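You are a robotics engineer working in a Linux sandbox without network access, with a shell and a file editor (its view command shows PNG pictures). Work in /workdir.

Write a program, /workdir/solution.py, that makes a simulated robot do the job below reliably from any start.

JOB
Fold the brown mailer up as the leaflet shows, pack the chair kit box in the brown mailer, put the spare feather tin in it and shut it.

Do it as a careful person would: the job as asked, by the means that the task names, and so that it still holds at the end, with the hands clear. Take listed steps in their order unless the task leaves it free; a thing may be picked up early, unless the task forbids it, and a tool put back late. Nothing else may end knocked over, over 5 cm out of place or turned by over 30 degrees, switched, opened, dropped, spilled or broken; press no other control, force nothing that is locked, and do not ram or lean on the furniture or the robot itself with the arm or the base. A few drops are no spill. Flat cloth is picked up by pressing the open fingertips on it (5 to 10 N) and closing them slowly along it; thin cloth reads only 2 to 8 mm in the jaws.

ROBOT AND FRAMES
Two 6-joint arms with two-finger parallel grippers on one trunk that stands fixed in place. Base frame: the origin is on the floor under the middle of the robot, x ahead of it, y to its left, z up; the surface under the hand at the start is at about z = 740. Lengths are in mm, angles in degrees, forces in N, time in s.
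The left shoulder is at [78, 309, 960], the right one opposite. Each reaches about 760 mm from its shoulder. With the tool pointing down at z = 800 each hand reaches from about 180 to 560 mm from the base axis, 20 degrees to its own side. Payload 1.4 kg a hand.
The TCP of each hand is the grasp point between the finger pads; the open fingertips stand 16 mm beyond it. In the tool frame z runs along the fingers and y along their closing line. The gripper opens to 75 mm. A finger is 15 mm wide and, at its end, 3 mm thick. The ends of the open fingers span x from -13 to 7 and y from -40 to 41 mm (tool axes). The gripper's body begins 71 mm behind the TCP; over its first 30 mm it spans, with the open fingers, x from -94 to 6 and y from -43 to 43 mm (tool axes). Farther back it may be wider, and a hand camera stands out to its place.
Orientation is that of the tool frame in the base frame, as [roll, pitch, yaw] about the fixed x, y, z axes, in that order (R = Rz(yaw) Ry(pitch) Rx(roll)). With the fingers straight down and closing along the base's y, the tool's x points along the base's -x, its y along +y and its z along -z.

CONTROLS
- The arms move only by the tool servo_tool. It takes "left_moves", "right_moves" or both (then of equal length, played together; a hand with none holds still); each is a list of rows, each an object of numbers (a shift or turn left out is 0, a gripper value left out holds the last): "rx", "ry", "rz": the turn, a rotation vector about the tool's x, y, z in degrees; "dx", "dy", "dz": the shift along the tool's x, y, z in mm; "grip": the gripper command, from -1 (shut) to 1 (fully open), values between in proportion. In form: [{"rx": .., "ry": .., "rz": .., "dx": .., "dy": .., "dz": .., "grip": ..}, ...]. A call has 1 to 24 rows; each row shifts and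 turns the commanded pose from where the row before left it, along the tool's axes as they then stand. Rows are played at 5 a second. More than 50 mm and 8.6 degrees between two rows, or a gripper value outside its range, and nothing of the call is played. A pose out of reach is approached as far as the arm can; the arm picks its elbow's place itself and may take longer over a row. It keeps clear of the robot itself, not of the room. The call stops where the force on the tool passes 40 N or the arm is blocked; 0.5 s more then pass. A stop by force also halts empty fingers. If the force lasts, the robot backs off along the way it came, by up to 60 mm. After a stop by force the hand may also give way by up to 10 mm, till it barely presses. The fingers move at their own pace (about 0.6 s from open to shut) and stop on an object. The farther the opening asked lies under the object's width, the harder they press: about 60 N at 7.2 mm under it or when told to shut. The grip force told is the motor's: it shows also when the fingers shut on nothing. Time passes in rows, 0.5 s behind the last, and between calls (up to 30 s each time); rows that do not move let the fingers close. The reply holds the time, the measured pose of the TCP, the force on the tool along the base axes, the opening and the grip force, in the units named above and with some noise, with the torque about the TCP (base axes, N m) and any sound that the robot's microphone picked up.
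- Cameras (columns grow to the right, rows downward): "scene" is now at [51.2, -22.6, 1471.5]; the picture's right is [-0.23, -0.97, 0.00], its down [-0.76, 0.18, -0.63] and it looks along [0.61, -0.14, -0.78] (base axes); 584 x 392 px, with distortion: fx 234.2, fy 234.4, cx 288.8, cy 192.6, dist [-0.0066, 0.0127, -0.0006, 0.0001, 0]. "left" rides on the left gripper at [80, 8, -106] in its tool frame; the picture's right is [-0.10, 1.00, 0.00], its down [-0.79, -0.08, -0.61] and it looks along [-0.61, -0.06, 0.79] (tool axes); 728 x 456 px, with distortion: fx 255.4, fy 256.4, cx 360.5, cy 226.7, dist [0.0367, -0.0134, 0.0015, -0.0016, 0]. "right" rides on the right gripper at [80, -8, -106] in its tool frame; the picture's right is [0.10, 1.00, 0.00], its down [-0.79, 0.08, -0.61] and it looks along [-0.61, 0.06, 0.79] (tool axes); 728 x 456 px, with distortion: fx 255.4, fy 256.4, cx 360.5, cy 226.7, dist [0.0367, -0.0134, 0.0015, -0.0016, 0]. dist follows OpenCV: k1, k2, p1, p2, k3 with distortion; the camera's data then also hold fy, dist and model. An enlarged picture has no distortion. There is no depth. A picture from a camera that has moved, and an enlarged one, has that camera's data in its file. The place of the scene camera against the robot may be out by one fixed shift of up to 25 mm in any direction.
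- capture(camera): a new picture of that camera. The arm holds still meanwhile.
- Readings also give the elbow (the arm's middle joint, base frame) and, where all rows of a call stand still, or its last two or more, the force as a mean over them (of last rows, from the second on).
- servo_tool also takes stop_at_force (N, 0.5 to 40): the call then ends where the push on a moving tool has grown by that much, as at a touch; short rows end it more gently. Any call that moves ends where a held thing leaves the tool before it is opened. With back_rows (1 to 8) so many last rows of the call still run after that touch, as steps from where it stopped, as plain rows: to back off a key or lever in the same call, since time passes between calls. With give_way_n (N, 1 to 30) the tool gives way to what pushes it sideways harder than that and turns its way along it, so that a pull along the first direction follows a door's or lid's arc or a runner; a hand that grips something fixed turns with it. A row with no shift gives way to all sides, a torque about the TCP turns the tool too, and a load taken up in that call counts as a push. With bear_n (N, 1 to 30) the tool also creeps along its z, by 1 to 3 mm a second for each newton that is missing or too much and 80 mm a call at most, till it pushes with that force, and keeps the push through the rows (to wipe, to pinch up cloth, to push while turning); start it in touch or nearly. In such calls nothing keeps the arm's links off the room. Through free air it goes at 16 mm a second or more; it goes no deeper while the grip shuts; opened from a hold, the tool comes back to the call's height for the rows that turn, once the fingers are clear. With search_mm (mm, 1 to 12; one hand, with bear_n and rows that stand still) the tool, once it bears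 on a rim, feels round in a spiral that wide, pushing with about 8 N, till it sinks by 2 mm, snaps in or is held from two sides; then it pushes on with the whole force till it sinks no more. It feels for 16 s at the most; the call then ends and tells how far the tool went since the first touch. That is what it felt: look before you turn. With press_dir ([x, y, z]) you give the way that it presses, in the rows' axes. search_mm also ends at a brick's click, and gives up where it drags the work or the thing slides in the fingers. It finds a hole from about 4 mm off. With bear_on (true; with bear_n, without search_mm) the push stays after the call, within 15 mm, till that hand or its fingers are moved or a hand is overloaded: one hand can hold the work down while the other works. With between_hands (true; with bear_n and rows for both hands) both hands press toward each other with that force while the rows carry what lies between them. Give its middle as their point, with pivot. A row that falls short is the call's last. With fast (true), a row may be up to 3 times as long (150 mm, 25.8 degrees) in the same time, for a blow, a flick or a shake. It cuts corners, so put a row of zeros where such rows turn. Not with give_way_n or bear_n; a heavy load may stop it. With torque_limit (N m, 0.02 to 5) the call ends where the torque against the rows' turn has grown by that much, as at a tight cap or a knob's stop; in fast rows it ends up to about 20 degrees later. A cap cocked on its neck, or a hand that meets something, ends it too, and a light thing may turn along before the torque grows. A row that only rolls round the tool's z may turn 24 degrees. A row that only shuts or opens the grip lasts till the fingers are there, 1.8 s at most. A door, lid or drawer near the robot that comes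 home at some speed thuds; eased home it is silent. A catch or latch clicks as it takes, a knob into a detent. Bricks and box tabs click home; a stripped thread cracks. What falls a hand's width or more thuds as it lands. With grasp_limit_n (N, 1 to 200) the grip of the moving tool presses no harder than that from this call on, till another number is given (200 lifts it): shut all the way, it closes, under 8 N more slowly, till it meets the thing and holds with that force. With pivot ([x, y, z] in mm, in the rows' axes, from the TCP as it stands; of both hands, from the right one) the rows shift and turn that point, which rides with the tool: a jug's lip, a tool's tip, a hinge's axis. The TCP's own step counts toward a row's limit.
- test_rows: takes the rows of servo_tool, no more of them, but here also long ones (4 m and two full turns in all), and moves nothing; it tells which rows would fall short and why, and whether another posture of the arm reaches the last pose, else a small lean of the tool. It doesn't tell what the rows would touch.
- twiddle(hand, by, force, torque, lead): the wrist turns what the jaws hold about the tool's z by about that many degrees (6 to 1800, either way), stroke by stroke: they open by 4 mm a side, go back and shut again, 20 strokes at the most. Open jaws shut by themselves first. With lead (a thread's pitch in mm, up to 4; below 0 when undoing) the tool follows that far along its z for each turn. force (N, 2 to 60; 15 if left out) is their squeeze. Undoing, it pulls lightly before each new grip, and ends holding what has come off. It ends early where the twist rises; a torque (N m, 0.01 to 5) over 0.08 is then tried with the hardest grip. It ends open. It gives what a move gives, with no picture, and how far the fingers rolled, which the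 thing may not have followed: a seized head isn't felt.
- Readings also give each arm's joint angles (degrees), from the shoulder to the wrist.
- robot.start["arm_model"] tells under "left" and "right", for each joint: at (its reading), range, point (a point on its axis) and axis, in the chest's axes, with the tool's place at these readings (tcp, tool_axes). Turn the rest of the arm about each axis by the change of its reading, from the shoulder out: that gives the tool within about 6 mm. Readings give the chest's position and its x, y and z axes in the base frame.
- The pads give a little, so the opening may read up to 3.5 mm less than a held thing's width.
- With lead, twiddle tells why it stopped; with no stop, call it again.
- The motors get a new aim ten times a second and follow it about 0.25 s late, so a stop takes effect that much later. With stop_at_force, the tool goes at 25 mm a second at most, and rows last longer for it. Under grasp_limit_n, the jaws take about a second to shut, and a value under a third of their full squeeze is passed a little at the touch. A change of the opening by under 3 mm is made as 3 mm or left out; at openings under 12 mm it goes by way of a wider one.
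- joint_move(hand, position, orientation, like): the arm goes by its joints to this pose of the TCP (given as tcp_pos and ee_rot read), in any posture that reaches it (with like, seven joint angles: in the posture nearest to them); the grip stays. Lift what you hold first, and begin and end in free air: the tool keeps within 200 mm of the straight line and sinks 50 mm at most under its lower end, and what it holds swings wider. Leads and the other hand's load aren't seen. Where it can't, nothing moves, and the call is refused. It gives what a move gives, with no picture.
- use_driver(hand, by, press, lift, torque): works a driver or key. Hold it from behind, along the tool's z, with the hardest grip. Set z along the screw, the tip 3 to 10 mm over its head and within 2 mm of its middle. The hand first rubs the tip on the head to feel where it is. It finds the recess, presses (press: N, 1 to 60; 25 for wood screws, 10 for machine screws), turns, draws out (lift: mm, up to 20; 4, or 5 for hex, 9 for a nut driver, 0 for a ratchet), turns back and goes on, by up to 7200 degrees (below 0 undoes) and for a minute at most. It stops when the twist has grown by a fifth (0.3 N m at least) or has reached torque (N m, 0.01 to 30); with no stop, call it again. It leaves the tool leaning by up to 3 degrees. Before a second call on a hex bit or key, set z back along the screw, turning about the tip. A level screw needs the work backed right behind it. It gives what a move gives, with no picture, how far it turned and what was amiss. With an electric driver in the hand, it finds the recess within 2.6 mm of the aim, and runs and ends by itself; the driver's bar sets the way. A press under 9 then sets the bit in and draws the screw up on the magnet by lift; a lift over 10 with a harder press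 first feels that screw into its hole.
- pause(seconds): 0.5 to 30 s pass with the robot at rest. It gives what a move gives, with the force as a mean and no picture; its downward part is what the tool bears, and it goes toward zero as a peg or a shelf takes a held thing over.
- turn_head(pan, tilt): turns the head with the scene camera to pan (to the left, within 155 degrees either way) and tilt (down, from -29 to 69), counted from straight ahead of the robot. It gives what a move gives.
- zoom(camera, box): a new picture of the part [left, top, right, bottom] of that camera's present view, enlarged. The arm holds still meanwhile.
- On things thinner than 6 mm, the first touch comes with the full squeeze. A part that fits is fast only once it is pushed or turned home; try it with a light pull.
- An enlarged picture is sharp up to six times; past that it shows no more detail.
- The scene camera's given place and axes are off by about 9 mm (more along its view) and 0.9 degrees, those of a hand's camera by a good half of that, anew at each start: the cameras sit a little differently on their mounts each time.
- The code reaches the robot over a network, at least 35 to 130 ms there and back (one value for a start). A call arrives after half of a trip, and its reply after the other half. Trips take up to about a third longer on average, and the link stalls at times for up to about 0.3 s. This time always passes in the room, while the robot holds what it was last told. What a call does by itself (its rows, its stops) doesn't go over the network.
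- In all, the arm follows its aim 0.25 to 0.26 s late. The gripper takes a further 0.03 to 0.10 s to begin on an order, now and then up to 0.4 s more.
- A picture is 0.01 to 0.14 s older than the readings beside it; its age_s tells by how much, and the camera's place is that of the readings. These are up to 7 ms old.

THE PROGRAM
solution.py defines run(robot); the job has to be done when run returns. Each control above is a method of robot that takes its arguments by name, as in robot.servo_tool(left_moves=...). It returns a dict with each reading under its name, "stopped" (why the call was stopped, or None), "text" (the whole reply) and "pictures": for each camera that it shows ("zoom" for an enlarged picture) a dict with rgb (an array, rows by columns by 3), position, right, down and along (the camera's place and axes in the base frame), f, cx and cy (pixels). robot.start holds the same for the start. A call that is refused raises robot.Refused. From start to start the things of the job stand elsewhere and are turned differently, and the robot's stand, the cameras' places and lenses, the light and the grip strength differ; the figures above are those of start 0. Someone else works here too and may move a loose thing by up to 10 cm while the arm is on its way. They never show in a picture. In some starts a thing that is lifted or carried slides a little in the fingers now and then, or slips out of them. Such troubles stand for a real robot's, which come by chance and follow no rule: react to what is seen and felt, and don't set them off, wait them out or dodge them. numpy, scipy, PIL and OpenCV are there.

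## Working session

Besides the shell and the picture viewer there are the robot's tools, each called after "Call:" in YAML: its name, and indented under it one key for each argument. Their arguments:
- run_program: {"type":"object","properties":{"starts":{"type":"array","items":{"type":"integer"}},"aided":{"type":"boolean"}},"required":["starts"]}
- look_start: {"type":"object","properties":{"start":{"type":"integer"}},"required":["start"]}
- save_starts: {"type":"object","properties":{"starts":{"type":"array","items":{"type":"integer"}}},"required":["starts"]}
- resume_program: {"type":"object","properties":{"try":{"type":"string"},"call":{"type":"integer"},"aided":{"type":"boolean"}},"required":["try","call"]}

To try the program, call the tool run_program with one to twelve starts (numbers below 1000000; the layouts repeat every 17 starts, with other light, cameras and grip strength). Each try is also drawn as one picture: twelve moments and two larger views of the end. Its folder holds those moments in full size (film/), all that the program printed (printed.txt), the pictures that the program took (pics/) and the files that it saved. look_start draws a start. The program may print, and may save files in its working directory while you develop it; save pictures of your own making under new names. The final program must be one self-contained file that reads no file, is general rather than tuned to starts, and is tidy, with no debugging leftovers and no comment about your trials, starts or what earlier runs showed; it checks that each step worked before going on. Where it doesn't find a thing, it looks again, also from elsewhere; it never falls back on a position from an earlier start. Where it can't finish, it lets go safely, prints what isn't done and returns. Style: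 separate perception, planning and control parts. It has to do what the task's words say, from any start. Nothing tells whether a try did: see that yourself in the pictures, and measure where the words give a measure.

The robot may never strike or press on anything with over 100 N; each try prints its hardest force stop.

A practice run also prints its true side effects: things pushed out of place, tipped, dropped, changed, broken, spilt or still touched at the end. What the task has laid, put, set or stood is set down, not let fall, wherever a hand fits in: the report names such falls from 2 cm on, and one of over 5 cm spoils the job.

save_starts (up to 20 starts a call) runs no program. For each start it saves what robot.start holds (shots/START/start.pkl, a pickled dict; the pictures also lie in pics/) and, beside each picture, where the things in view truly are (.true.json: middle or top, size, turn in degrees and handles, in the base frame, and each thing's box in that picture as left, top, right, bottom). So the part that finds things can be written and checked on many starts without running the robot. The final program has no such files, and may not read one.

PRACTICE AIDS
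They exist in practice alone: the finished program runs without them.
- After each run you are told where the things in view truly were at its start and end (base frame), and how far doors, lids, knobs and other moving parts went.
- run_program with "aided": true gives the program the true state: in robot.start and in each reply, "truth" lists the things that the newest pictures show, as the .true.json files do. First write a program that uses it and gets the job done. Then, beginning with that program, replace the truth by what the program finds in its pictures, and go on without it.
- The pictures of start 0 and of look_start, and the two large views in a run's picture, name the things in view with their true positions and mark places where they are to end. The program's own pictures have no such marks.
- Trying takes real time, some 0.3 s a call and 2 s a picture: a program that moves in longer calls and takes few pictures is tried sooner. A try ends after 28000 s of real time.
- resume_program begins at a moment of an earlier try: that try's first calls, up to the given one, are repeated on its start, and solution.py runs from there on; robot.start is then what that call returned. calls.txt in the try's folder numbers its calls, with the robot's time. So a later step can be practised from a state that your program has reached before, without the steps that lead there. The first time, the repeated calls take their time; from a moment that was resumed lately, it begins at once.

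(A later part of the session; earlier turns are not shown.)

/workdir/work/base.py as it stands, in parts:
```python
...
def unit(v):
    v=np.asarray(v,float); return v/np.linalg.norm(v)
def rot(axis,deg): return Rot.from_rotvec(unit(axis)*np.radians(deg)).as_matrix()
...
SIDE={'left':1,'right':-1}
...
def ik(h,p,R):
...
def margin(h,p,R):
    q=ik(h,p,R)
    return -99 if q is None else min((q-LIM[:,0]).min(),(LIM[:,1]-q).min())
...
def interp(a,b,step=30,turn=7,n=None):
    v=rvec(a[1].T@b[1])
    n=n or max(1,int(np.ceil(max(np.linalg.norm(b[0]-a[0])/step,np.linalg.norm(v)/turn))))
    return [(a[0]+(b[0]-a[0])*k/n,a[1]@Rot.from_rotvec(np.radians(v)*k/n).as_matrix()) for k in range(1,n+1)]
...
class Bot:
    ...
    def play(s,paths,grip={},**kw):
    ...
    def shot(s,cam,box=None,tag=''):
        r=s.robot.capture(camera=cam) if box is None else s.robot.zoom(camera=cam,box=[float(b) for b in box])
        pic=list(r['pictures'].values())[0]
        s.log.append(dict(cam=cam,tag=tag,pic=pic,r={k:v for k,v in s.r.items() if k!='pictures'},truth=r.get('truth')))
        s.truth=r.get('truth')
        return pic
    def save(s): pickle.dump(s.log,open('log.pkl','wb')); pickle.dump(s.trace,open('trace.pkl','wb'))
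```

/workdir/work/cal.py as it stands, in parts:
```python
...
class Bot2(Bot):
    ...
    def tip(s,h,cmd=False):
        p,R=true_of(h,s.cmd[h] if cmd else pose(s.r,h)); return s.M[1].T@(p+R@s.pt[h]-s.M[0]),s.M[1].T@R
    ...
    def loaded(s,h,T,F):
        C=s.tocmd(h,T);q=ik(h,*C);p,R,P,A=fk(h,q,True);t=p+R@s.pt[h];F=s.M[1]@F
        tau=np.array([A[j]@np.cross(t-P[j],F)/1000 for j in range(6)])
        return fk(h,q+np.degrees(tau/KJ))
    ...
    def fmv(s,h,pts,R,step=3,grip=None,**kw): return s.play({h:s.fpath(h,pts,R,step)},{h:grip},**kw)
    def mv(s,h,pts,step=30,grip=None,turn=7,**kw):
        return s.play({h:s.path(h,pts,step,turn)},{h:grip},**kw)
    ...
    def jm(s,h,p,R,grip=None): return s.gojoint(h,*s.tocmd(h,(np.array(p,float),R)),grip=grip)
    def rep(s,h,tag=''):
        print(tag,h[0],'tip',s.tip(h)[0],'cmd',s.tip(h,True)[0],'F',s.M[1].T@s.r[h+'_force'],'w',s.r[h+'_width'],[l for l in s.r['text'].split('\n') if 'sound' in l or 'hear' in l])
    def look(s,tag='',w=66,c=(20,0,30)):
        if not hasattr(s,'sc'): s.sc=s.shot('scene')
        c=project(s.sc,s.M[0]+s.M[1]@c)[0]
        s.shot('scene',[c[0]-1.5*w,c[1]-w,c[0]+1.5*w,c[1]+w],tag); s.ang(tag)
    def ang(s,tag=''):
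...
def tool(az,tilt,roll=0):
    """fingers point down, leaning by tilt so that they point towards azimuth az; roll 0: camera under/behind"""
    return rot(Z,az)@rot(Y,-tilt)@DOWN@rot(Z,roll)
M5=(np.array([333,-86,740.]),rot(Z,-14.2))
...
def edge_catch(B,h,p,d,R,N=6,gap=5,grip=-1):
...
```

```bash
cd /workdir; ls; ls work; cat work/base.py
```

```text
pics
runs
shots
solution.py
start0
work
base.py
cal.py
cal5.pkl
e1.py
kin.py
last.sh
m1.png
m2.png
mont.py
rect_raw.png
t.py
vis.py
import numpy as np, cv2, pickle
from scipy.spatial.transform import Rotation as Rot
np.set_printoptions(precision=1,suppress=True,linewidth=170)
def unit(v):
    v=np.asarray(v,float); return v/np.linalg.norm(v)
def rot(axis,deg): return Rot.from_rotvec(unit(axis)*np.radians(deg)).as_matrix()
def rpy(a): return Rot.from_euler('xyz',a,degrees=True).as_matrix()
def rvec(R): return np.degrees(Rot.from_matrix(R).as_rotvec())
def frame(z,x):
    z=unit(z); x=np.asarray(x,float); x=unit(x-z*(x@z)); return np.c_[x,np.cross(z,x),z]
X,Y,Z=np.eye(3)
DOWN=frame(-Z,-X)
SIDE={'left':1,'right':-1}
LIM=np.array([[-148,173],[-88,118],[2,175],[-88,88],[2,178],[-118,118]],float)
def fk(h,q,full=False):
    s=SIDE[h]
    R1=rot(Z,-s*q[0]); p2=np.array([60,300*s,960.])+R1@[20,0,0]
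    R2=R1@rot(Y,q[1]); p3=p2+R2@[0,0,264]
    R3=R2@rot(Y,q[2]-90); p4=p3+R3@[245,0,60]
    R4=R3@rot(Y,q[3]); p5=p4+R4@[74,0,0]
    R5=R4@rot(Z,s*(q[4]-90)); R6=R5@rot(X,-s*q[5]); R=R6@np.array([[0,0,1],[0,1,0],[-1,0,0.]])
    p=p5+R@[44,0,166.3]
    if full: return p,R,np.array([[60,300*s,960.],p2,p3,p4,p5,p5]),np.array([-s*Z,R1@Y,R1@Y,R1@Y,s*R4@Z,-s*R5@X])
    return p,R
def ik(h,p,R):
    s=SIDE[h]; W=p-R@[44,0,166.3]-[60,300*s,960.]
    a=np.degrees(np.arctan2(W[1],W[0])); R1=rot(Z,a); z=R1.T@R[:,2]
    yaw=np.degrees(np.arcsin(np.clip(z[1],-1,1))); th=np.degrees(np.arctan2(-z[2],z[0]))
    r=np.hypot(W[0],W[1])-20-74*np.cos(np.radians(th)); zz=W[2]+74*np.sin(np.radians(th))
    d=np.hypot(r,zz); L1=264; L2=np.hypot(245,60)
    if d>L1+L2-1: return None
    e=np.degrees(np.arccos((L1*L1+L2*L2-d*d)/(2*L1*L2))); b=np.degrees(np.arccos((L1*L1+d*d-L2*L2)/(2*L1*d)))
    q2=np.degrees(np.arctan2(r,zz))-b; q3=180-e+np.degrees(np.arctan2(60,245)); q4=th-q2-(q3-90)
    q4=(q4+180)%360-180
    R5=R1@rot(Y,th)@rot(Z,yaw); M=R5.T@R@np.array([[0,0,1],[0,1,0],[-1,0,0.]]).T
    q6=-s*np.degrees(np.arctan2(M[2,1],M[1,1]))
    return np.array([-s*a,q2,q3,q4,90+s*yaw,q6])
def margin(h,p,R):
    q=ik(h,p,R)
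    return -99 if q is None else min((q-LIM[:,0]).min(),(LIM[:,1]-q).min())
def joints(r,h): return np.array(r[h+'_joint angles'])[[0,1,3,4,5,6]]
def pose(r,h): return np.array(r[h+'_tcp_pos']),rpy(r[h+'_ee_rot'])
def interp(a,b,step=30,turn=7,n=None):
    v=rvec(a[1].T@b[1])
    n=n or max(1,int(np.ceil(max(np.linalg.norm(b[0]-a[0])/step,np.linalg.norm(v)/turn))))
    return [(a[0]+(b[0]-a[0])*k/n,a[1]@Rot.from_rotvec(np.radians(v)*k/n).as_matrix()) for k in range(1,n+1)]
def rows(a,path,grip=None):
    out=[]
    for b in path:
        d=a[1].T@(b[0]-a[0]); v=rvec(a[1].T@b[1])
        r=dict(zip(['dx','dy','dz','rx','ry','rz'],map(float,np.r_[d,v])))
        if grip is not None: r['grip']=grip
        out.append(r); a=b
    return out
def project(pic,P):
    Q=(np.atleast_2d(P)-pic['position'])@np.array([pic['right'],pic['down'],pic['along']]).T
    x,y=Q[:,0]/Q[:,2],Q[:,1]/Q[:,2]
    k1,k2,p1,p2,k3=pic.get('dist',[0]*5); r2=x*x+y*y; s=1+k1*r2+k2*r2*r2+k3*r2**3
    return np.c_[pic['cx']+pic['f']*(x*s+2*p1*x*y+p2*(r2+2*x*x)),pic['cy']+pic.get('fy',pic['f'])*(y*s+p1*(r2+2*y*y)+2*p2*x*y)]
def euler(R): return Rot.from_matrix(R).as_euler('xyz',degrees=True).tolist()
STD={h+'_'+k for h in SIDE for k in ['tcp_pos','ee_rot','force','ft_torque','width','gripper_force','joint angles','elbow']}|{'time_s','chest position','chest axes','head pan, tilt'}
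class Bot:
    def __init__(s,robot):
        s.robot=robot; s.r=robot.start
        if 'left_tcp_pos' not in s.r: s.r=robot.pause(seconds=.5)
        s.cmd={h:pose(s.r,h) for h in SIDE}; s.log=[]; s.trace=[]
    def play(s,paths,grip={},**kw):
        n=max(len(p) for p in paths.values())
        for i in range(0,n,24):
            args={}
            for h,p in paths.items():
                p=(list(p)+[p[-1]]*n)[:n][i:i+24]
                args[h+'_moves']=rows(s.cmd[h],p,grip.get(h)); s.cmd[h]=p[-1]
            s.r=s.robot.servo_tool(**args,**kw)
            s.trace.append((dict(s.cmd),{k:v for k,v in s.r.items() if k not in('pictures','truth')}))
            for l in s.r['text'].split('\n'):
                if l.split(':')[0] not in STD and 'allow a turn' not in l and not l.startswith('truth'): print('  >>',l[:200])
            if s.r['stopped']:
                for h in paths: s.cmd[h]=pose(s.r,h)
                print('STOP',s.r['stopped']); break
        return s.r
    def go(s,h,p,R=None,grip=None,step=30,turn=7,**kw):
        R=s.cmd[h][1] if R is None else R
        return s.play({h:interp(s.cmd[h],(np.array(p,float),R),step,turn)},{h:grip},**kw)
    def gojoint(s,h,p,R,grip=None):
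        q0=ik(h,*s.cmd[h]);q1=ik(h,np.array(p,float),R)
        n=1
        while True:
            path=[fk(h,q0+(q1-q0)*k/n) for k in range(n+1)]
            if all(np.linalg.norm(a[0]-b[0])<40 and np.linalg.norm(rvec(a[1].T@b[1]))<8 for a,b in zip(path,path[1:])): break
            n+=1
        return s.play({h:path[1:]},{h:grip})
    def shot(s,cam,box=None,tag=''):
        r=s.robot.capture(camera=cam) if box is None else s.robot.zoom(camera=cam,box=[float(b) for b in box])
        pic=list(r['pictures'].values())[0]
        s.log.append(dict(cam=cam,tag=tag,pic=pic,r={k:v for k,v in s.r.items() if k!='pictures'},truth=r.get('truth')))
        s.truth=r.get('truth')
        return pic
    def save(s): pickle.dump(s.log,open('log.pkl','wb')); pickle.dump(s.trace,open('trace.pkl','wb'))
```

```bash
cd /workdir; cat work/cal.py; cat work/e1.py; cat work/last.sh; cat work/mont.py
```

```text
def grav(h,q):
    p,R,P,A=fk(h,q,True)
    ms=[(1.47,(P[1]+P[2])/2,1),(.98,(P[2]+P[3])/2,2),(.47,(P[3]+P[4])/2,3),(.4,P[4],4),(.7,p+R@[-40,0,-85],5)]
    return np.array([sum(m*9.81*np.cross(c-P[j],-Z)@A[j]/1000 for m,c,k in ms if k>=j) for j in range(6)])
CAL={'left':np.array([[-0.44,0.08,0.13,0.88,0.24,1.28],[0,0.06,0.05,0.44,0.53,0.04],[0,0.03,0.05,0.03,0.05,0.38],[1.35,2.44,-5.2,-0.35,-0.46,-0.54],[4.65,-2.18,3.49,0.12,-1.31,-0.72]]),
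'right':np.array([[-1.24,-0.24,0,3.34,-0.76,0.29],[0,0.05,0.08,0.32,0.04,-0.01],[0,-0.09,0,0.07,0.12,-0.07],[0.46,-1.21,2.81,-0.07,-0.07,0.14],[13.21,2.22,-1.46,-0.3,-0.68,1.16]])}
def true_of(h,T):
    x=CAL[h];q=ik(h,*T)
    if q is None: raise RuntimeError('reach %s %s'%(h,T[0]))
    g=grav(h,q);p,R=fk(h,q+x[0]+x[1]*g+x[2]*np.tanh(g/.05))
    Rb=Rot.from_rotvec(np.radians(x[4,3:])).as_matrix();c=np.array([333,-86,743.])
    return Rb@(p-c)+c+x[4,:3],Rb@R
def cmd_of(h,T):
    C=T
    for i in range(3):
        A=true_of(h,C);C=(C[0]+T[0]-A[0],T[1]@A[1].T@C[1])
    return C
KJ=np.array([85,70,75,18,19,20.])
TIP=np.array([.5,0,16])
class Bot2(Bot):
    def __init__(s,robot,M):
        super().__init__(robot); s.M=M; s.pt={h:TIP for h in SIDE}
    def restore(s,name):
        import glob
        tr=pickle.load(open(glob.glob('/workdir/runs/%s*/trace.pkl'%name)[0],'rb'))
        s.cmd=dict([c for c,r in tr if r['time_s']<=s.robot.start.get('time_s',s.r['time_s'])+.01][-1])
    def tip(s,h,cmd=False):
        p,R=true_of(h,s.cmd[h] if cmd else pose(s.r,h)); return s.M[1].T@(p+R@s.pt[h]-s.M[0]),s.M[1].T@R
    def tocmd(s,h,T):
        R=s.M[1]@T[1]; return cmd_of(h,(s.M[0]+s.M[1]@T[0]-R@s.pt[h],R))
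    def path(s,h,pts,step=30,turn=7):
        a=s.tip(h,True);out=[]
        for b in pts:
            b=(np.array(b[0],float),b[1]) if len(b)==2 else (np.array(b,float),a[1])
            out+=interp(a,b,step,turn);a=b
        out=[s.tocmd(h,T) for T in out]
        m=min(margin(h,*T) for T in out)
        if m<0: print('LIMIT',h,m)
        return out
    def loaded(s,h,T,F):
        C=s.tocmd(h,T);q=ik(h,*C);p,R,P,A=fk(h,q,True);t=p+R@s.pt[h];F=s.M[1]@F
        tau=np.array([A[j]@np.cross(t-P[j],F)/1000 for j in range(6)])
        return fk(h,q+np.degrees(tau/KJ))
    def fpath(s,h,pts,R,step=3):
        out=[];a=s.cmd[h]
        for p,F in pts:
            b=s.loaded(h,(np.array(p,float),R),np.array(F,float));out+=interp(a,b,step,4);a=b
        return out
    def fmv(s,h,pts,R,step=3,grip=None,**kw): return s.play({h:s.fpath(h,pts,R,step)},{h:grip},**kw)
    def mv(s,h,pts,step=30,grip=None,turn=7,**kw):
        return s.play({h:s.path(h,pts,step,turn)},{h:grip},**kw)
    def mv2(s,L,R,step=30,grip={},**kw):
        return s.play({'left':s.path('left',L,step),'right':s.path('right',R,step)},grip,**kw)
    def jm(s,h,p,R,grip=None): return s.gojoint(h,*s.tocmd(h,(np.array(p,float),R)),grip=grip)
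    def rep(s,h,tag=''):
        print(tag,h[0],'tip',s.tip(h)[0],'cmd',s.tip(h,True)[0],'F',s.M[1].T@s.r[h+'_force'],'w',s.r[h+'_width'],[l for l in s.r['text'].split('\n') if 'sound' in l or 'hear' in l])
    def look(s,tag='',w=66,c=(20,0,30)):
        if not hasattr(s,'sc'): s.sc=s.shot('scene')
        c=project(s.sc,s.M[0]+s.M[1]@c)[0]
        s.shot('scene',[c[0]-1.5*w,c[1]-w,c[0]+1.5*w,c[1]+w],tag); s.ang(tag)
    def ang(s,tag=''):
        if s.truth:
            o=[]
            for t in s.truth:
                n=t['name'].replace('brown mailer','').split()
                if 'now' in t:
                    if abs(t['now'])>.4:o.append(''.join(w[0] for w in n)+('g' if n[-1]=='wing' else '')+'=%.0f'%t['now'])
                elif not n: o.append('M%s %s t%s'%(t['centre'],t['yaw'],t['tilt']))
            print(tag,' '.join(o))
def tool(az,tilt,roll=0):
    """fingers point down, leaning by tilt so that they point towards azimuth az; roll 0: camera under/behind"""
    return rot(Z,az)@rot(Y,-tilt)@DOWN@rot(Z,roll)
M5=(np.array([333,-86,740.]),rot(Z,-14.2))
def truthM(B,tag='M',cam='left'):
    B.shot(cam);t=[t for t in B.truth if t['name']=='brown mailer'][0]
    B.M=(np.array(t['centre'][:2]+[740.]),rot(Z,t['yaw']+90));B.ang(tag)
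def edge_catch(B,h,p,d,R,N=6,gap=5,grip=-1):
    p=np.array(p,float);d=unit(d)
    B.mv(h,[(p-gap*d+12*Z,R)],grip=grip);B.mv(h,[p-gap*d-4*Z],step=4)
    zt=B.tip(h)[0][2];o=[]
    def st():
        t=B.tip(h)[0];o.append('%.1f/%.1f'%((t-p)@d,t[2]-zt));return t
    st()
    B.mv(h,[p+(zt-2.5)*Z,p+14*d+(zt-2)*Z],step=4);t=st();t[2]=zt
    B.fmv(h,[(t,N*d-3*Z)],R,step=4);t=st()
    print('zt %.1f'%zt,*o);return t
def sync(B,h):
    B.cmd[h]=pose(B.r,h)
def about(p,c,a): return c+rot(Y,-a)@(np.array(p,float)-c)
def run(robot):
    B=Bot2(robot,M5);h='right'
    B.jm('left',[-80,10,70],tool(-90,15,-90),grip=-1)
    B.mv('left',[[-80,10,12]]);B.mv('left',[[-80,10,-22]],step=5);B.rep('left')
    d=unit([-.944,.329,0]);R=tool(-19,0,0);B.pt[h]=np.array([6,0,16.]);p=np.array([203.2,-110,0])
    B.jm(h,p+[5,0,70],R,grip=-1)
    t=edge_catch(B,h,p,d,R);c=np.array([-51.5,0,1.5])
    for a in [2,5,10,16,24,34]:
        F=d*max(2,6-a/6)+Z*1.2
        B.fmv(h,[(about(t,c,a),F)],R,step=5);B.rep(h);B.shot(h);B.ang(a)
    B.mv(h,[about(t,c,a)+[6,0,-5] for a in (30,20,10,4)],step=15);B.shot(h);B.ang('rel')
    B.save()
#!/bin/bash
# usage: last.sh [cols] [scale] : montage of the newest run's pictures
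d=$(ls -d /workdir/runs/*/ | sort | tail -1); echo $d; tail -1 $d/calls.txt; date
python3 /workdir/work/mont.py /workdir/work/m1.png ${1:-3} ${2:-0.8} $(ls $d/pics/*.png | grep -v -e /000_ -e _scene)
import sys, numpy as np
from PIL import Image, ImageDraw
def mont(files,out,cols=3,scale=1.0,labels=None):
    ims=[Image.open(f).convert('RGB') if isinstance(f,str) else Image.fromarray(f) for f in files]
    ims=[i.resize((int(i.width*scale),int(i.height*scale)),Image.LANCZOS) for i in ims]
    w=max(i.width for i in ims);h=max(i.height for i in ims)
    rows=(len(ims)+cols-1)//cols
    M=Image.new('RGB',(w*cols,h*rows))
    for k,i in enumerate(ims):
        M.paste(i,((k%cols)*w,(k//cols)*h))
        l=labels[k] if labels else (files[k][-30:] if isinstance(files[k],str) else str(k))
        ImageDraw.Draw(M).text(((k%cols)*w+3,(k//cols)*h+3),l,fill=(255,255,0))
    M.save(out)
if __name__=='__main__':
    mont(sys.argv[4:],sys.argv[1],int(sys.argv[2]),float(sys.argv[3]))
```

View /workdir/start0/pics/000_scene.png

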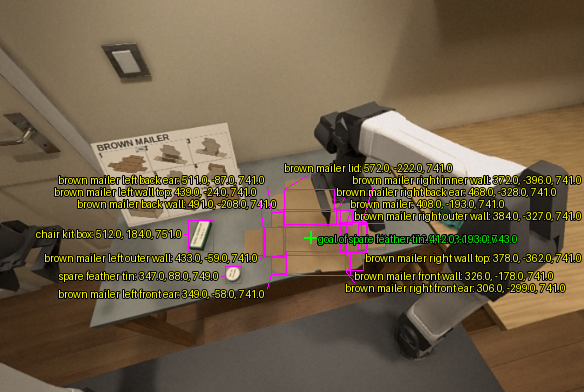

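```bash
cd /workdir; cat work/vis.py; ls runs; ls shots/5 shots/5/pics; cat shots/5/pics/*scene*.true.json | head -80
```

```text
from scipy import ndimage as ndi
from scipy.optimize import least_squares
HALF=[(-105.7,0),(-107.1,5.4),(-111,9.4),(-116.4,10.9),(-116.4,100),(-114.5,100),(-113,121.7),(-98.3,146.8),(-59.1,146.8),(-52.8,146.8),(-52.8,168.4),(-48.5,168.4),(-45.7,237.2),(-10,237.2),(-8.2,240.5),(8.2,240.5),(10,237.2),(45.7,237.2),(48.5,168.4),(52.8,168.4),(52.8,146.8),(59.1,146.8),(98.3,146.8),(113,121.7),(114.5,100),(120.4,100),(124.7,110.6),(130.4,119.5),(137.6,128.1),(147.8,137.4),(161.7,147.7),(190.1,147.7),(209.4,92.3),(216.3,92.3),(216.3,87.2),(251.8,87.2),(260.8,85.4),(268.5,80.4),(273.5,72.8),(275.3,63.9)]
OUTLINE=np.array(HALF+[(u,-v) for u,v in HALF[:0:-1]])
def edge_samples(poly,step=5,least=9):
    P=[];N=[]
    sgn=np.sign(np.sum(poly[:,0]*np.roll(poly[:,1],-1)-poly[:,1]*np.roll(poly[:,0],-1)))
    for a,b in zip(poly,np.roll(poly,-1,0)):
        l=np.linalg.norm(b-a)
        if l<least: continue
        d=(b-a)/l
        for t in np.linspace(3,l-3,max(2,int(l/step))): P.append(a+d*t);N.append(sgn*np.array([d[1],-d[0]]))
    return np.c_[P,np.zeros(len(P))],np.c_[N,np.zeros(len(P))]
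EP,EN=edge_samples(OUTLINE)
def sample(im,px): return cv2.remap(im,px[...,0].astype(np.float32),px[...,1].astype(np.float32),cv2.INTER_LINEAR,borderValue=np.nan)
def brownness(rgb,grey):
    im=rgb.astype(np.float32)/grey.astype(np.float32)
    return im[...,0]-im[...,2],im.mean(2)
def find_edges(F,Lum,px,n,reach):
    ts=np.arange(-reach-4,reach+4.01,.5)
    S=px[:,None]+n[:,None]*ts[None,:,None]
    f=sample(F,S);l=sample(Lum,S);c=f/(l+.05)
    k=6
    score=np.minimum(c[:,:-2*k],.5)-np.maximum(c[:,2*k:],0)
    ok=(c[:,:-2*k]>.25)&(np.abs(c[:,2*k:])<.18)&(l[:,2*k:]>.5*l[:,:-2*k])
    g=(f[:,k-2:-k-2]-f[:,k+2:f.shape[1]-k+2])/(l[:,:-2*k]+.05)
    g=np.nan_to_num(np.where(ok,g,0)); tt=ts[k:-k]
    i=np.argmax(g*(1-.5*np.abs(tt)/(reach+1)),1); j=np.arange(len(px))
    good=g[j,i]>.08
    hi=f[j,i];lo=f[j,i+2*k]
    seg=np.stack([f[j,i+m] for m in range(2*k+1)],1)
    fr=np.clip((seg-lo[:,None])/(hi-lo+1e-6)[:,None],0,1)
    t=ts[i]+.5*(fr.sum(1)-.5)
    return good&np.isfinite(t),np.nan_to_num(t)
def apply(T,P): return P@T[1].T+T[0]
def fit_pose(pic,T,F,Lum,reaches=(40,25,15,8,4,3),P=EP,N=EN):
    for reach in reaches:
        W=apply(T,P);front=(W-pic['position'])@pic['along']>.35*np.linalg.norm(W-pic['position'],axis=1)
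        px=project(pic,W);n=project(pic,apply(T,P+N))-px;tg=project(pic,apply(T,P+np.cross(N,Z)))-px
        m=np.c_[tg[:,1],-tg[:,0]];m/=np.linalg.norm(m,axis=1)[:,None];m*=np.sign((m*n).sum(1))[:,None]
        good,t=find_edges(F,Lum,px,m,reach);good&=front
        tgt=(px+m*t[:,None])[good];mg=m[good];c=pic['position']
        def moved(x):
            R=Rot.from_rotvec(np.radians(x[3:])).as_matrix(); return R@(T[0]-c)+c+x[:3],R@T[1]
        def res(x): return np.r_[((project(pic,apply(moved(x),P[good]))-tgt)*mg).sum(1),x*.01*reach]
        s=least_squares(res,np.zeros(6),loss='cauchy',f_scale=max(.5,reach/6));T=moved(s.x)
    e=s.fun[:-6]
    return T,good.sum(),np.median(np.abs(e)),tgt
def table_grey(rgb):
    im=rgb.reshape(-1,3).astype(float);l=im.mean(1);c=(im[:,0]-im[:,2])/(l+1)
    m=(l>80)&(l<190)&(c<.15)
    return np.median(im[m],0)
002_start11
003_start5
004_start5
005_start5
006_start5
007_start5
008_start5
009_start5
010_start5
011_start5
012_start5
013_start5
014_start5
015_start5
016_start5
017_start5
018_start5
019_start5
020_start5
021_start5
022_start5
023_start5
024_start5
025_start5
026_start5
027_start5
028_start5
029_start5
shots/5:
pics
start.pkl

shots/5/pics:
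000_left.json
000_left.png
000_left.true.json
000_right.json
000_right.png
000_right.true.json
000_scene.json
000_scene.png
000_scene.true.json
{"time_s": 0.0, "things": [{"name": "brown mailer", "centre": [333.0, -86.0, 741.0], "size": [206.0, 103.0, 3.0], "yaw": -104.0, "tilt": 0, "foot_top_z": [740.0, 743.0], "box": [278, 158, 357, 205]}, {"name": "chair kit box", "centre": [415.0, 236.0, 751.0], "size": [105.0, 46.0, 22.0], "yaw": 153.0, "tilt": 0, "foot_top_z": [740.0, 762.0], "box": [186, 141, 220, 178]}, {"name": "brown mailer inside", "top": [337.0, -87.0, 743.0], "size": [162.0, 76.0], "yaw": -104.0}, {"name": "spare feather tin", "centre": [224.0, 109.0, 749.0], "size": [45.0, 45.0, 19.0], "yaw": 68.0, "tilt": 0, "foot_top_z": [740.0, 759.0], "box": [239, 212, 257, 230]}, {"name": "brown mailer front wall", "centre": [252.0, -66.0, 741.0], "moves": "turns", "axis": [0.24, 0.97, 0.0], "pivot": [283.0, -73.0, 741.0], "now": 0.0, "shut_open": [90.0, 0.0], "box": [274, 191, 352, 227]}, {"name": "brown mailer back wall", "centre": [415.0, -107.0, 741.0], "moves": "turns", "axis": [-0.24, -0.97, 0.0], "pivot": [383.0, -99.0, 741.0], "now": -0.0, "shut_open": [90.0, 0.0], "box": [286, 139, 358, 170]}, {"name": "brown mailer left inner wall", "centre": [384.0, 114.0, 741.0], "handles": [[390.0, 138.0, 741.0]], "moves": "turns", "axis": [0.97, -0.24, 0.0], "pivot": [376.0, 84.0, 741.0], "now": -0.0, "shut_open": [90.0, 0.0], "box": [231, 152, 261, 185]}, {"name": "brown mailer right outer wall", "centre": [300.0, -218.0, 741.0], "moves": "turns", "axis": [-0.97, 0.24, 0.0], "pivot": [308.0, -186.0, 741.0], "now": -0.0, "shut_open": [90.0, 0.0], "box": [353, 170, 381, 210]}, {"name": "brown mailer right front ear", "centre": [223.0, -185.0, 741.0], "handles": [[223.0, -202.0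, 741.0]], "moves": "turns", "axis": [-0.97, 0.24, 0.0], "pivot": [226.0, -162.0, 741.0], "now": -0.0, "shut_open": [90.0, 0.0], "box": [349, 206, 369, 228]}, {"name": "brown mailer right back ear", "centre": [383.0, -225.0, 741.0], "handles": [[375.0, -241.0, 741.0]], "moves": "turns", "axis": [-0.97, 0.24, 0.0], "pivot": [391.0, -204.0, 741.0], "now": 0.0, "shut_open": [90.0, 0.0], "box": [356, 154, 374, 172]}, {"name": "brown mailer left wall top", "centre": [375.0, 81.0, 741.0], "moves": "turns", "axis": [0.97, -0.24, 0.0], "pivot": [374.0, 77.0, 741.0], "now": -0.0, "shut_open": [90.0, 0.0], "box": [253, 155, 263, 185]}, {"name": "brown mailer right wall top", "centre": [291.0, -253.0, 741.0], "moves": "turns", "axis": [-0.97, 0.24, 0.0], "pivot": [292.0, -249.0, 741.0], "now": -0.0, "shut_open": [90.0, 0.0], "box": [377, 175, 382, 209]}, {"name": "brown mailer left outer wall", "centre": [366.0, 46.0, 741.0], "moves": "turns", "axis": [0.97, -0.24, 0.0], "pivot": [358.0, 14.0, 741.0], "now": -0.0, "shut_open": [90.0, 0.0], "box": [255, 154, 286, 191]}, {"name": "brown mailer left front ear", "centre": [283.0, 53.0, 741.0], "handles": [[291.0, 68.0, 741.0]], "moves": "turns", "axis": [0.97, -0.24, 0.0], "pivot": [275.0, 32.0, 741.0], "now": -0.0, "shut_open": [90.0, 0.0], "box": [258, 189, 279, 212]}, {"name": "brown mailer left back ear", "centre": [443.0, 13.0, 741.0], "handles": [[444.0, 30.0, 741.0]], "moves": "turns", "axis": [0.97, -0.24, 0.0], "pivot": [440.0, -10.0, 741.0], "now": 0.0, "shut_open": [90.0, 0.0], "box": [272, 138, 291, 157]}, {"name": "brown mailer lid", "centre": [495.0, -127.0, 741.0], "moves": "turns", "axis": [-0.24, -0.97, 0.0], "pivot": [446.0, -115.0, 741.0], "now": -0.0, "shut_open": [90.0, 0.0], "box": [294, 112, 354, 149]}]}
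```

```bash
cd /workdir; cat > work/e1.py <<'EOF'
def about(p,c,a): return c+rot(Y,-a)@(np.array(p,float)-c)
def run(robot):
    B=Bot2(robot,M5);h='right'
    d=unit([-.944,.329,0]);R=tool(-19,0,0);B.pt[h]=np.array([6,0,16.]);p=np.array([203.2,-110,0])
    B.jm(h,p+[5,0,70],R,grip=-1)
    B.jm('left',[-80,10,70],tool(-90,15,-90),grip=-1)
    B.mv('left',[[-80,10,12]]);B.mv('left',[[-80,10,-22]],step=5);B.rep('left')
    t=edge_catch(B,h,p,d,R);c=np.array([-51.5,0,1.5])
    for a in [2,5,10,16,24,34]:
        F=d*max(2,6-a/6)+Z*1.2
        B.fmv(h,[(about(t,c,a),F)],R,step=5);B.rep(h);B.shot(h);B.ang(a)
    B.look('top')
    B.mv(h,[about(t,c,a)+[6,0,-5] for a in (30,20,10,4)],step=15);B.shot(h);B.ang('rel')
    B.save()
EOF
cat work/base.py work/cal.py work/e1.py > solution.py
```

```text
(no output)
```

Call:
run_program:
  starts: [5]
  aided: true

```text
start 5: the program ran to its end; ended at 29 s after 24 calls; force stops 0; side effects: mailer front is still touched; picture: runs/030_start5/film.png
truly, at the start (base frame, mm): brown mailer middle [333.0, -86.0, 741.0], turned -104.0 degrees; chair kit box middle [415.0, 236.0, 751.0], turned 153.0 degrees; brown mailer inside top [337.0, -87.0, 743.0], turned -104.0 degrees; spare feather tin middle [224.0, 109.0, 749.0], turned 68.0 degrees; brown mailer front wall middle [252.0, -66.0, 741.0], turned to 0.0 degrees (shut 90.0, open 0.0); brown mailer back wall middle [415.0, -107.0, 741.0], turned to -0.0 degrees (shut 90.0, open 0.0); brown mailer left inner wall middle [384.0, 114.0, 741.0], turned to -0.0 degrees (shut 90.0, open 0.0); brown mailer right outer wall middle [300.0, -218.0, 741.0], turned to -0.0 degrees (shut 90.0, open 0.0); brown mailer right front ear middle [223.0,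 -185.0, 741.0], turned to -0.0 degrees (shut 90.0, open 0.0); brown mailer right back ear middle [383.0, -225.0, 741.0], turned to 0.0 degrees (shut 90.0, open 0.0); brown mailer left wall top middle [375.0, 81.0, 741.0], turned to -0.0 degrees (shut 90.0, open 0.0); brown mailer right wall top middle [291.0, -253.0, 741.0], turned to -0.0 degrees (shut 90.0, open 0.0); brown mailer left outer wall middle [366.0, 46.0, 741.0], turned to -0.0 degrees (shut 90.0, open 0.0); brown mailer left front ear middle [283.0, 53.0, 741.0], turned to -0.0 degrees (shut 90.0, open 0.0); brown mailer left back ear middle [443.0, 13.0, 741.0], turned to 0.0 degrees (shut 90.0, open 0.0); brown mailer lid middle [495.0, -127.0, 741.0], turned to -0.0 degrees (shut 90.0, open 0.0)
truly, at the end (base frame, mm): brown mailer middle [333.0, -86.0, 742.0], turned -104.0 degrees; chair kit box middle [415.0, 236.0, 751.0], turned 153.0 degrees; brown mailer inside top [337.0, -87.0, 743.0], turned -104.0 degrees; spare feather tin middle [224.0, 109.0, 749.0], turned 68.0 degrees; brown mailer front wall middle [252.0, -66.0, 741.0], turned to 0.2 degrees (shut 90.0, open 0.0); brown mailer right lid wing middle [466.0, -239.0, 742.0], turned to 1.4 degrees (shut 90.0, open 0.0); brown mailer left front ear middle [283.0, 53.0, 741.0], turned to 0.0 degrees (shut 90.0, open 0.0); brown mailer tuck flap middle [571.0, -147.0, 742.0], turned to 0.0 degrees (shut 90.0, open 0.0); brown mailer lid middle [494.0, -127.0, 742.0], turned to 0.1 degrees (shut 90.0, open 0.0); brown mailer right back ear middle [383.0, -226.0, 742.0], turned to 0.0 degrees (shut 90.0, open 0.0); brown mailer right front ear middle [223.0, -185.0, 741.0], turned to 0.0 degrees (shut 90.0, open 0.0); brown mailer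 left outer wall middle [366.0, 45.0, 742.0], turned to 0.1 degrees (shut 90.0, open 0.0); brown mailer back wall middle [415.0, -107.0, 742.0], turned to -0.4 degrees (shut 90.0, open 0.0); brown mailer right outer wall middle [300.0, -218.0, 742.0], turned to 0.0 degrees (shut 90.0, open 0.0); brown mailer left wall top middle [375.0, 80.0, 742.0], turned to -0.0 degrees (shut 90.0, open 0.0); brown mailer left back ear middle [443.0, 12.0, 742.0], turned to 0.0 degrees (shut 90.0, open 0.0)
truly, parts that move: brown mailer front wall turns from 90 (shut) to 0 (open) degrees: 0 at the start, 0 to 2 on the way, 0.2 at the end; brown mailer back wall turns from 90 (shut) to 0 (open) degrees: -0 at the start, -0.4 to 1.9 on the way, -0.4 at the end; brown mailer left inner wall turns from 90 (shut) to 0 (open) degrees: -0 at the start, -0 to -0 on the way, -0 at the end; brown mailer right outer wall turns from 90 (shut) to 0 (open) degrees: -0 at the start, -0 to -0 on the way, 0 at the end; brown mailer right front ear turns from 90 (shut) to 0 (open) degrees: -0 at the start, -0 to -0 on the way, 0 at the end; brown mailer right back ear turns from 90 (shut) to 0 (open) degrees: 0 at the start, 0 to 0 on the way, 0 at the end; brown mailer left wall top turns from 90 (shut) to 0 (open) degrees: -0 at the start, -0 to -0 on the way, -0 at the end; brown mailer right wall top turns from 90 (shut) to 0 (open) degrees: -0 at the start, -0 to -0 on the way, -0 at the end
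 l tip [-79.1   9.2   1.3] cmd [-80.  10. -22.] F [-2.2  3.6 11.6] w 0.0 []
zt 0.1 -6.6/0.0 0.1/0.8 1.3/-0.7
 r tip [ 202.9 -106.8    5.2] cmd [ 175.3 -100.8    6.9] F [ 1.  -1.7 -1.1] w 0.0 []
2 M[333.0, -86.0, 742.0] -104.0 t1 fw=1 rlwg=1 bw=1
 r tip [ 202.3 -107.    16.9] cmd [ 177.7 -101.    20.9] F [ 3.7 -1.5 -1.4] w 0.0 []
5 M[333.0, -86.0, 743.0] -104.0 t2 fw=2 rlwg=2 l=1 bw=2
 r tip [ 179.9 -104.4   40.9] cmd [ 179.8 -101.6   43.9] F [ 6.6  1.6 -1.7] w 0.0 []
10 M[333.0, -86.0, 742.0] -104.0 t0 rlwg=1
 r tip [ 180.  -103.9   68. ] cmd [ 179.3 -102.5   71. ] F [ 3.6  1.  -0.5] w 0.0 []
16 M[333.0, -86.0, 742.0] -104.0 t0 rlwg=1
 r tip [ 173.6 -104.7  102.7] cmd [ 173.9 -103.9  105.6] F [-3.3 -2.1 -0.2] w 0.0 []
24 M[333.0, -86.0, 742.0] -104.0 t0 rlwg=1
 r tip [ 153.8 -105.   142.2] cmd [ 152.9 -104.1  144.8] F [ 1.4  0.6 -0.5] w 0.0 []
34 M[333.0, -86.0, 742.0] -104.0 t0 rlwg=1
top M[333.0, -86.0, 742.0] -104.0 t0 rlwg=1
rel M[333.0, -86.0, 742.0] -104.0 t0 rlwg=1
```

```bash
cd /workdir
cat >> work/cal.py <<'EOF'
def wait(B,h,n=2,grip=None,**kw): return B.play({h:[B.cmd[h]]*n},{h:grip},**kw)
def fposes(B,h,pts,step=8,turn=5):
    out=[];a=B.cmd[h]
    for p,R,F in pts:
        b=B.loaded(h,(np.array(p,float),R),np.array(F,float));out+=interp(a,b,step,turn);a=b
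    return out
def pinch_roll(B,h,E,d,R0,angles,W=20,F=10,clear=4,opening=75,dip=3.5,look=True):
    E=np.array(E,float);d=unit(d);ax=np.cross(Z,d)
    B.pt[h]=np.array([.5,np.sign(R0[:,1]@d)*(opening/2+1),16])
    A=E+d*(opening+1-clear)+3*Z;R=rot(ax,-dip)@R0
    B.jm(h,A+50*Z,R,grip=opening/37.5-1);B.mv(h,[A+8*Z])
    B.play({h:fposes(B,h,[(A,R,[0,0,0]),(A,R,-W*Z)],5)});B.rep(h,'press')
    wait(B,h,6,-1,grasp_limit_n=F);B.rep(h,'shut');A1=B.tip(h)[0]
    for a in angles:
        B.play({h:fposes(B,h,[(A,rot(ax,a)@R0,-W*Z)],8,4)});B.rep(h,a)
        if look: B.shot(h);B.ang(a)
    return A
EOF
cat > work/e1.py <<'EOF'
def run(robot):
    B=Bot2(robot,M5)
    B.jm('right',[50,-250,200],tool(0,0,0))
    h='left';R0=tool(-90,0,0)
    A=pinch_roll(B,h,[-116.4,35,0],X,R0,[3,8,15,25,35,45])
    B.look('top')
    wait(B,h,3,1);B.shot(h);B.ang('rel')
    B.save()
EOF
cat work/base.py work/cal.py > work/lib.py; cat > work/t.py <<'EOF'
from lib import *
for h in SIDE:
  for a in [-20,0,20,40,60]:
    R=M5[1]@rot(Y,a)@tool(-90,0,0);p=M5[0]+M5[1]@[-45,35,3]-R@[0,38,16]
    print(h,a,margin(h,p,R),ik(h,p,R))
EOF
cd work; python3 t.py; cd ..; cat work/base.py work/cal.py work/e1.py > solution.py
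```

```text
left -20 66.12844018507681 [ 69.8  41.6 108.9  17.9 106.4 -36. ]
left 0 46.08986582736662 [ 63.1  46.6  91.5  41.9  90.  -41.1]
left 20 18.220699055398 [ 57.   60.3  64.9  69.8  76.6 -48.9]
left 40 -99 None
left 60 -99 None
right -20 -46.51426312433381 [ 61.2  27.6 136.4  10.8 109.3 164.5]
right 0 -36.05166816037723 [ 49.9  26.5 128.6  24.9  90.  154.1]
right 20 -24.152331844077338 [ 39.7  33.9 115.3  43.   74.  142.2]
right 40 -10.542544534421921 [ 31.9  47.8  97.1  65.2  62.4 128.5]
right 60 -3.7823036328093735 [ 26.7  66.8  74.   91.8  55.4 113.4]
```

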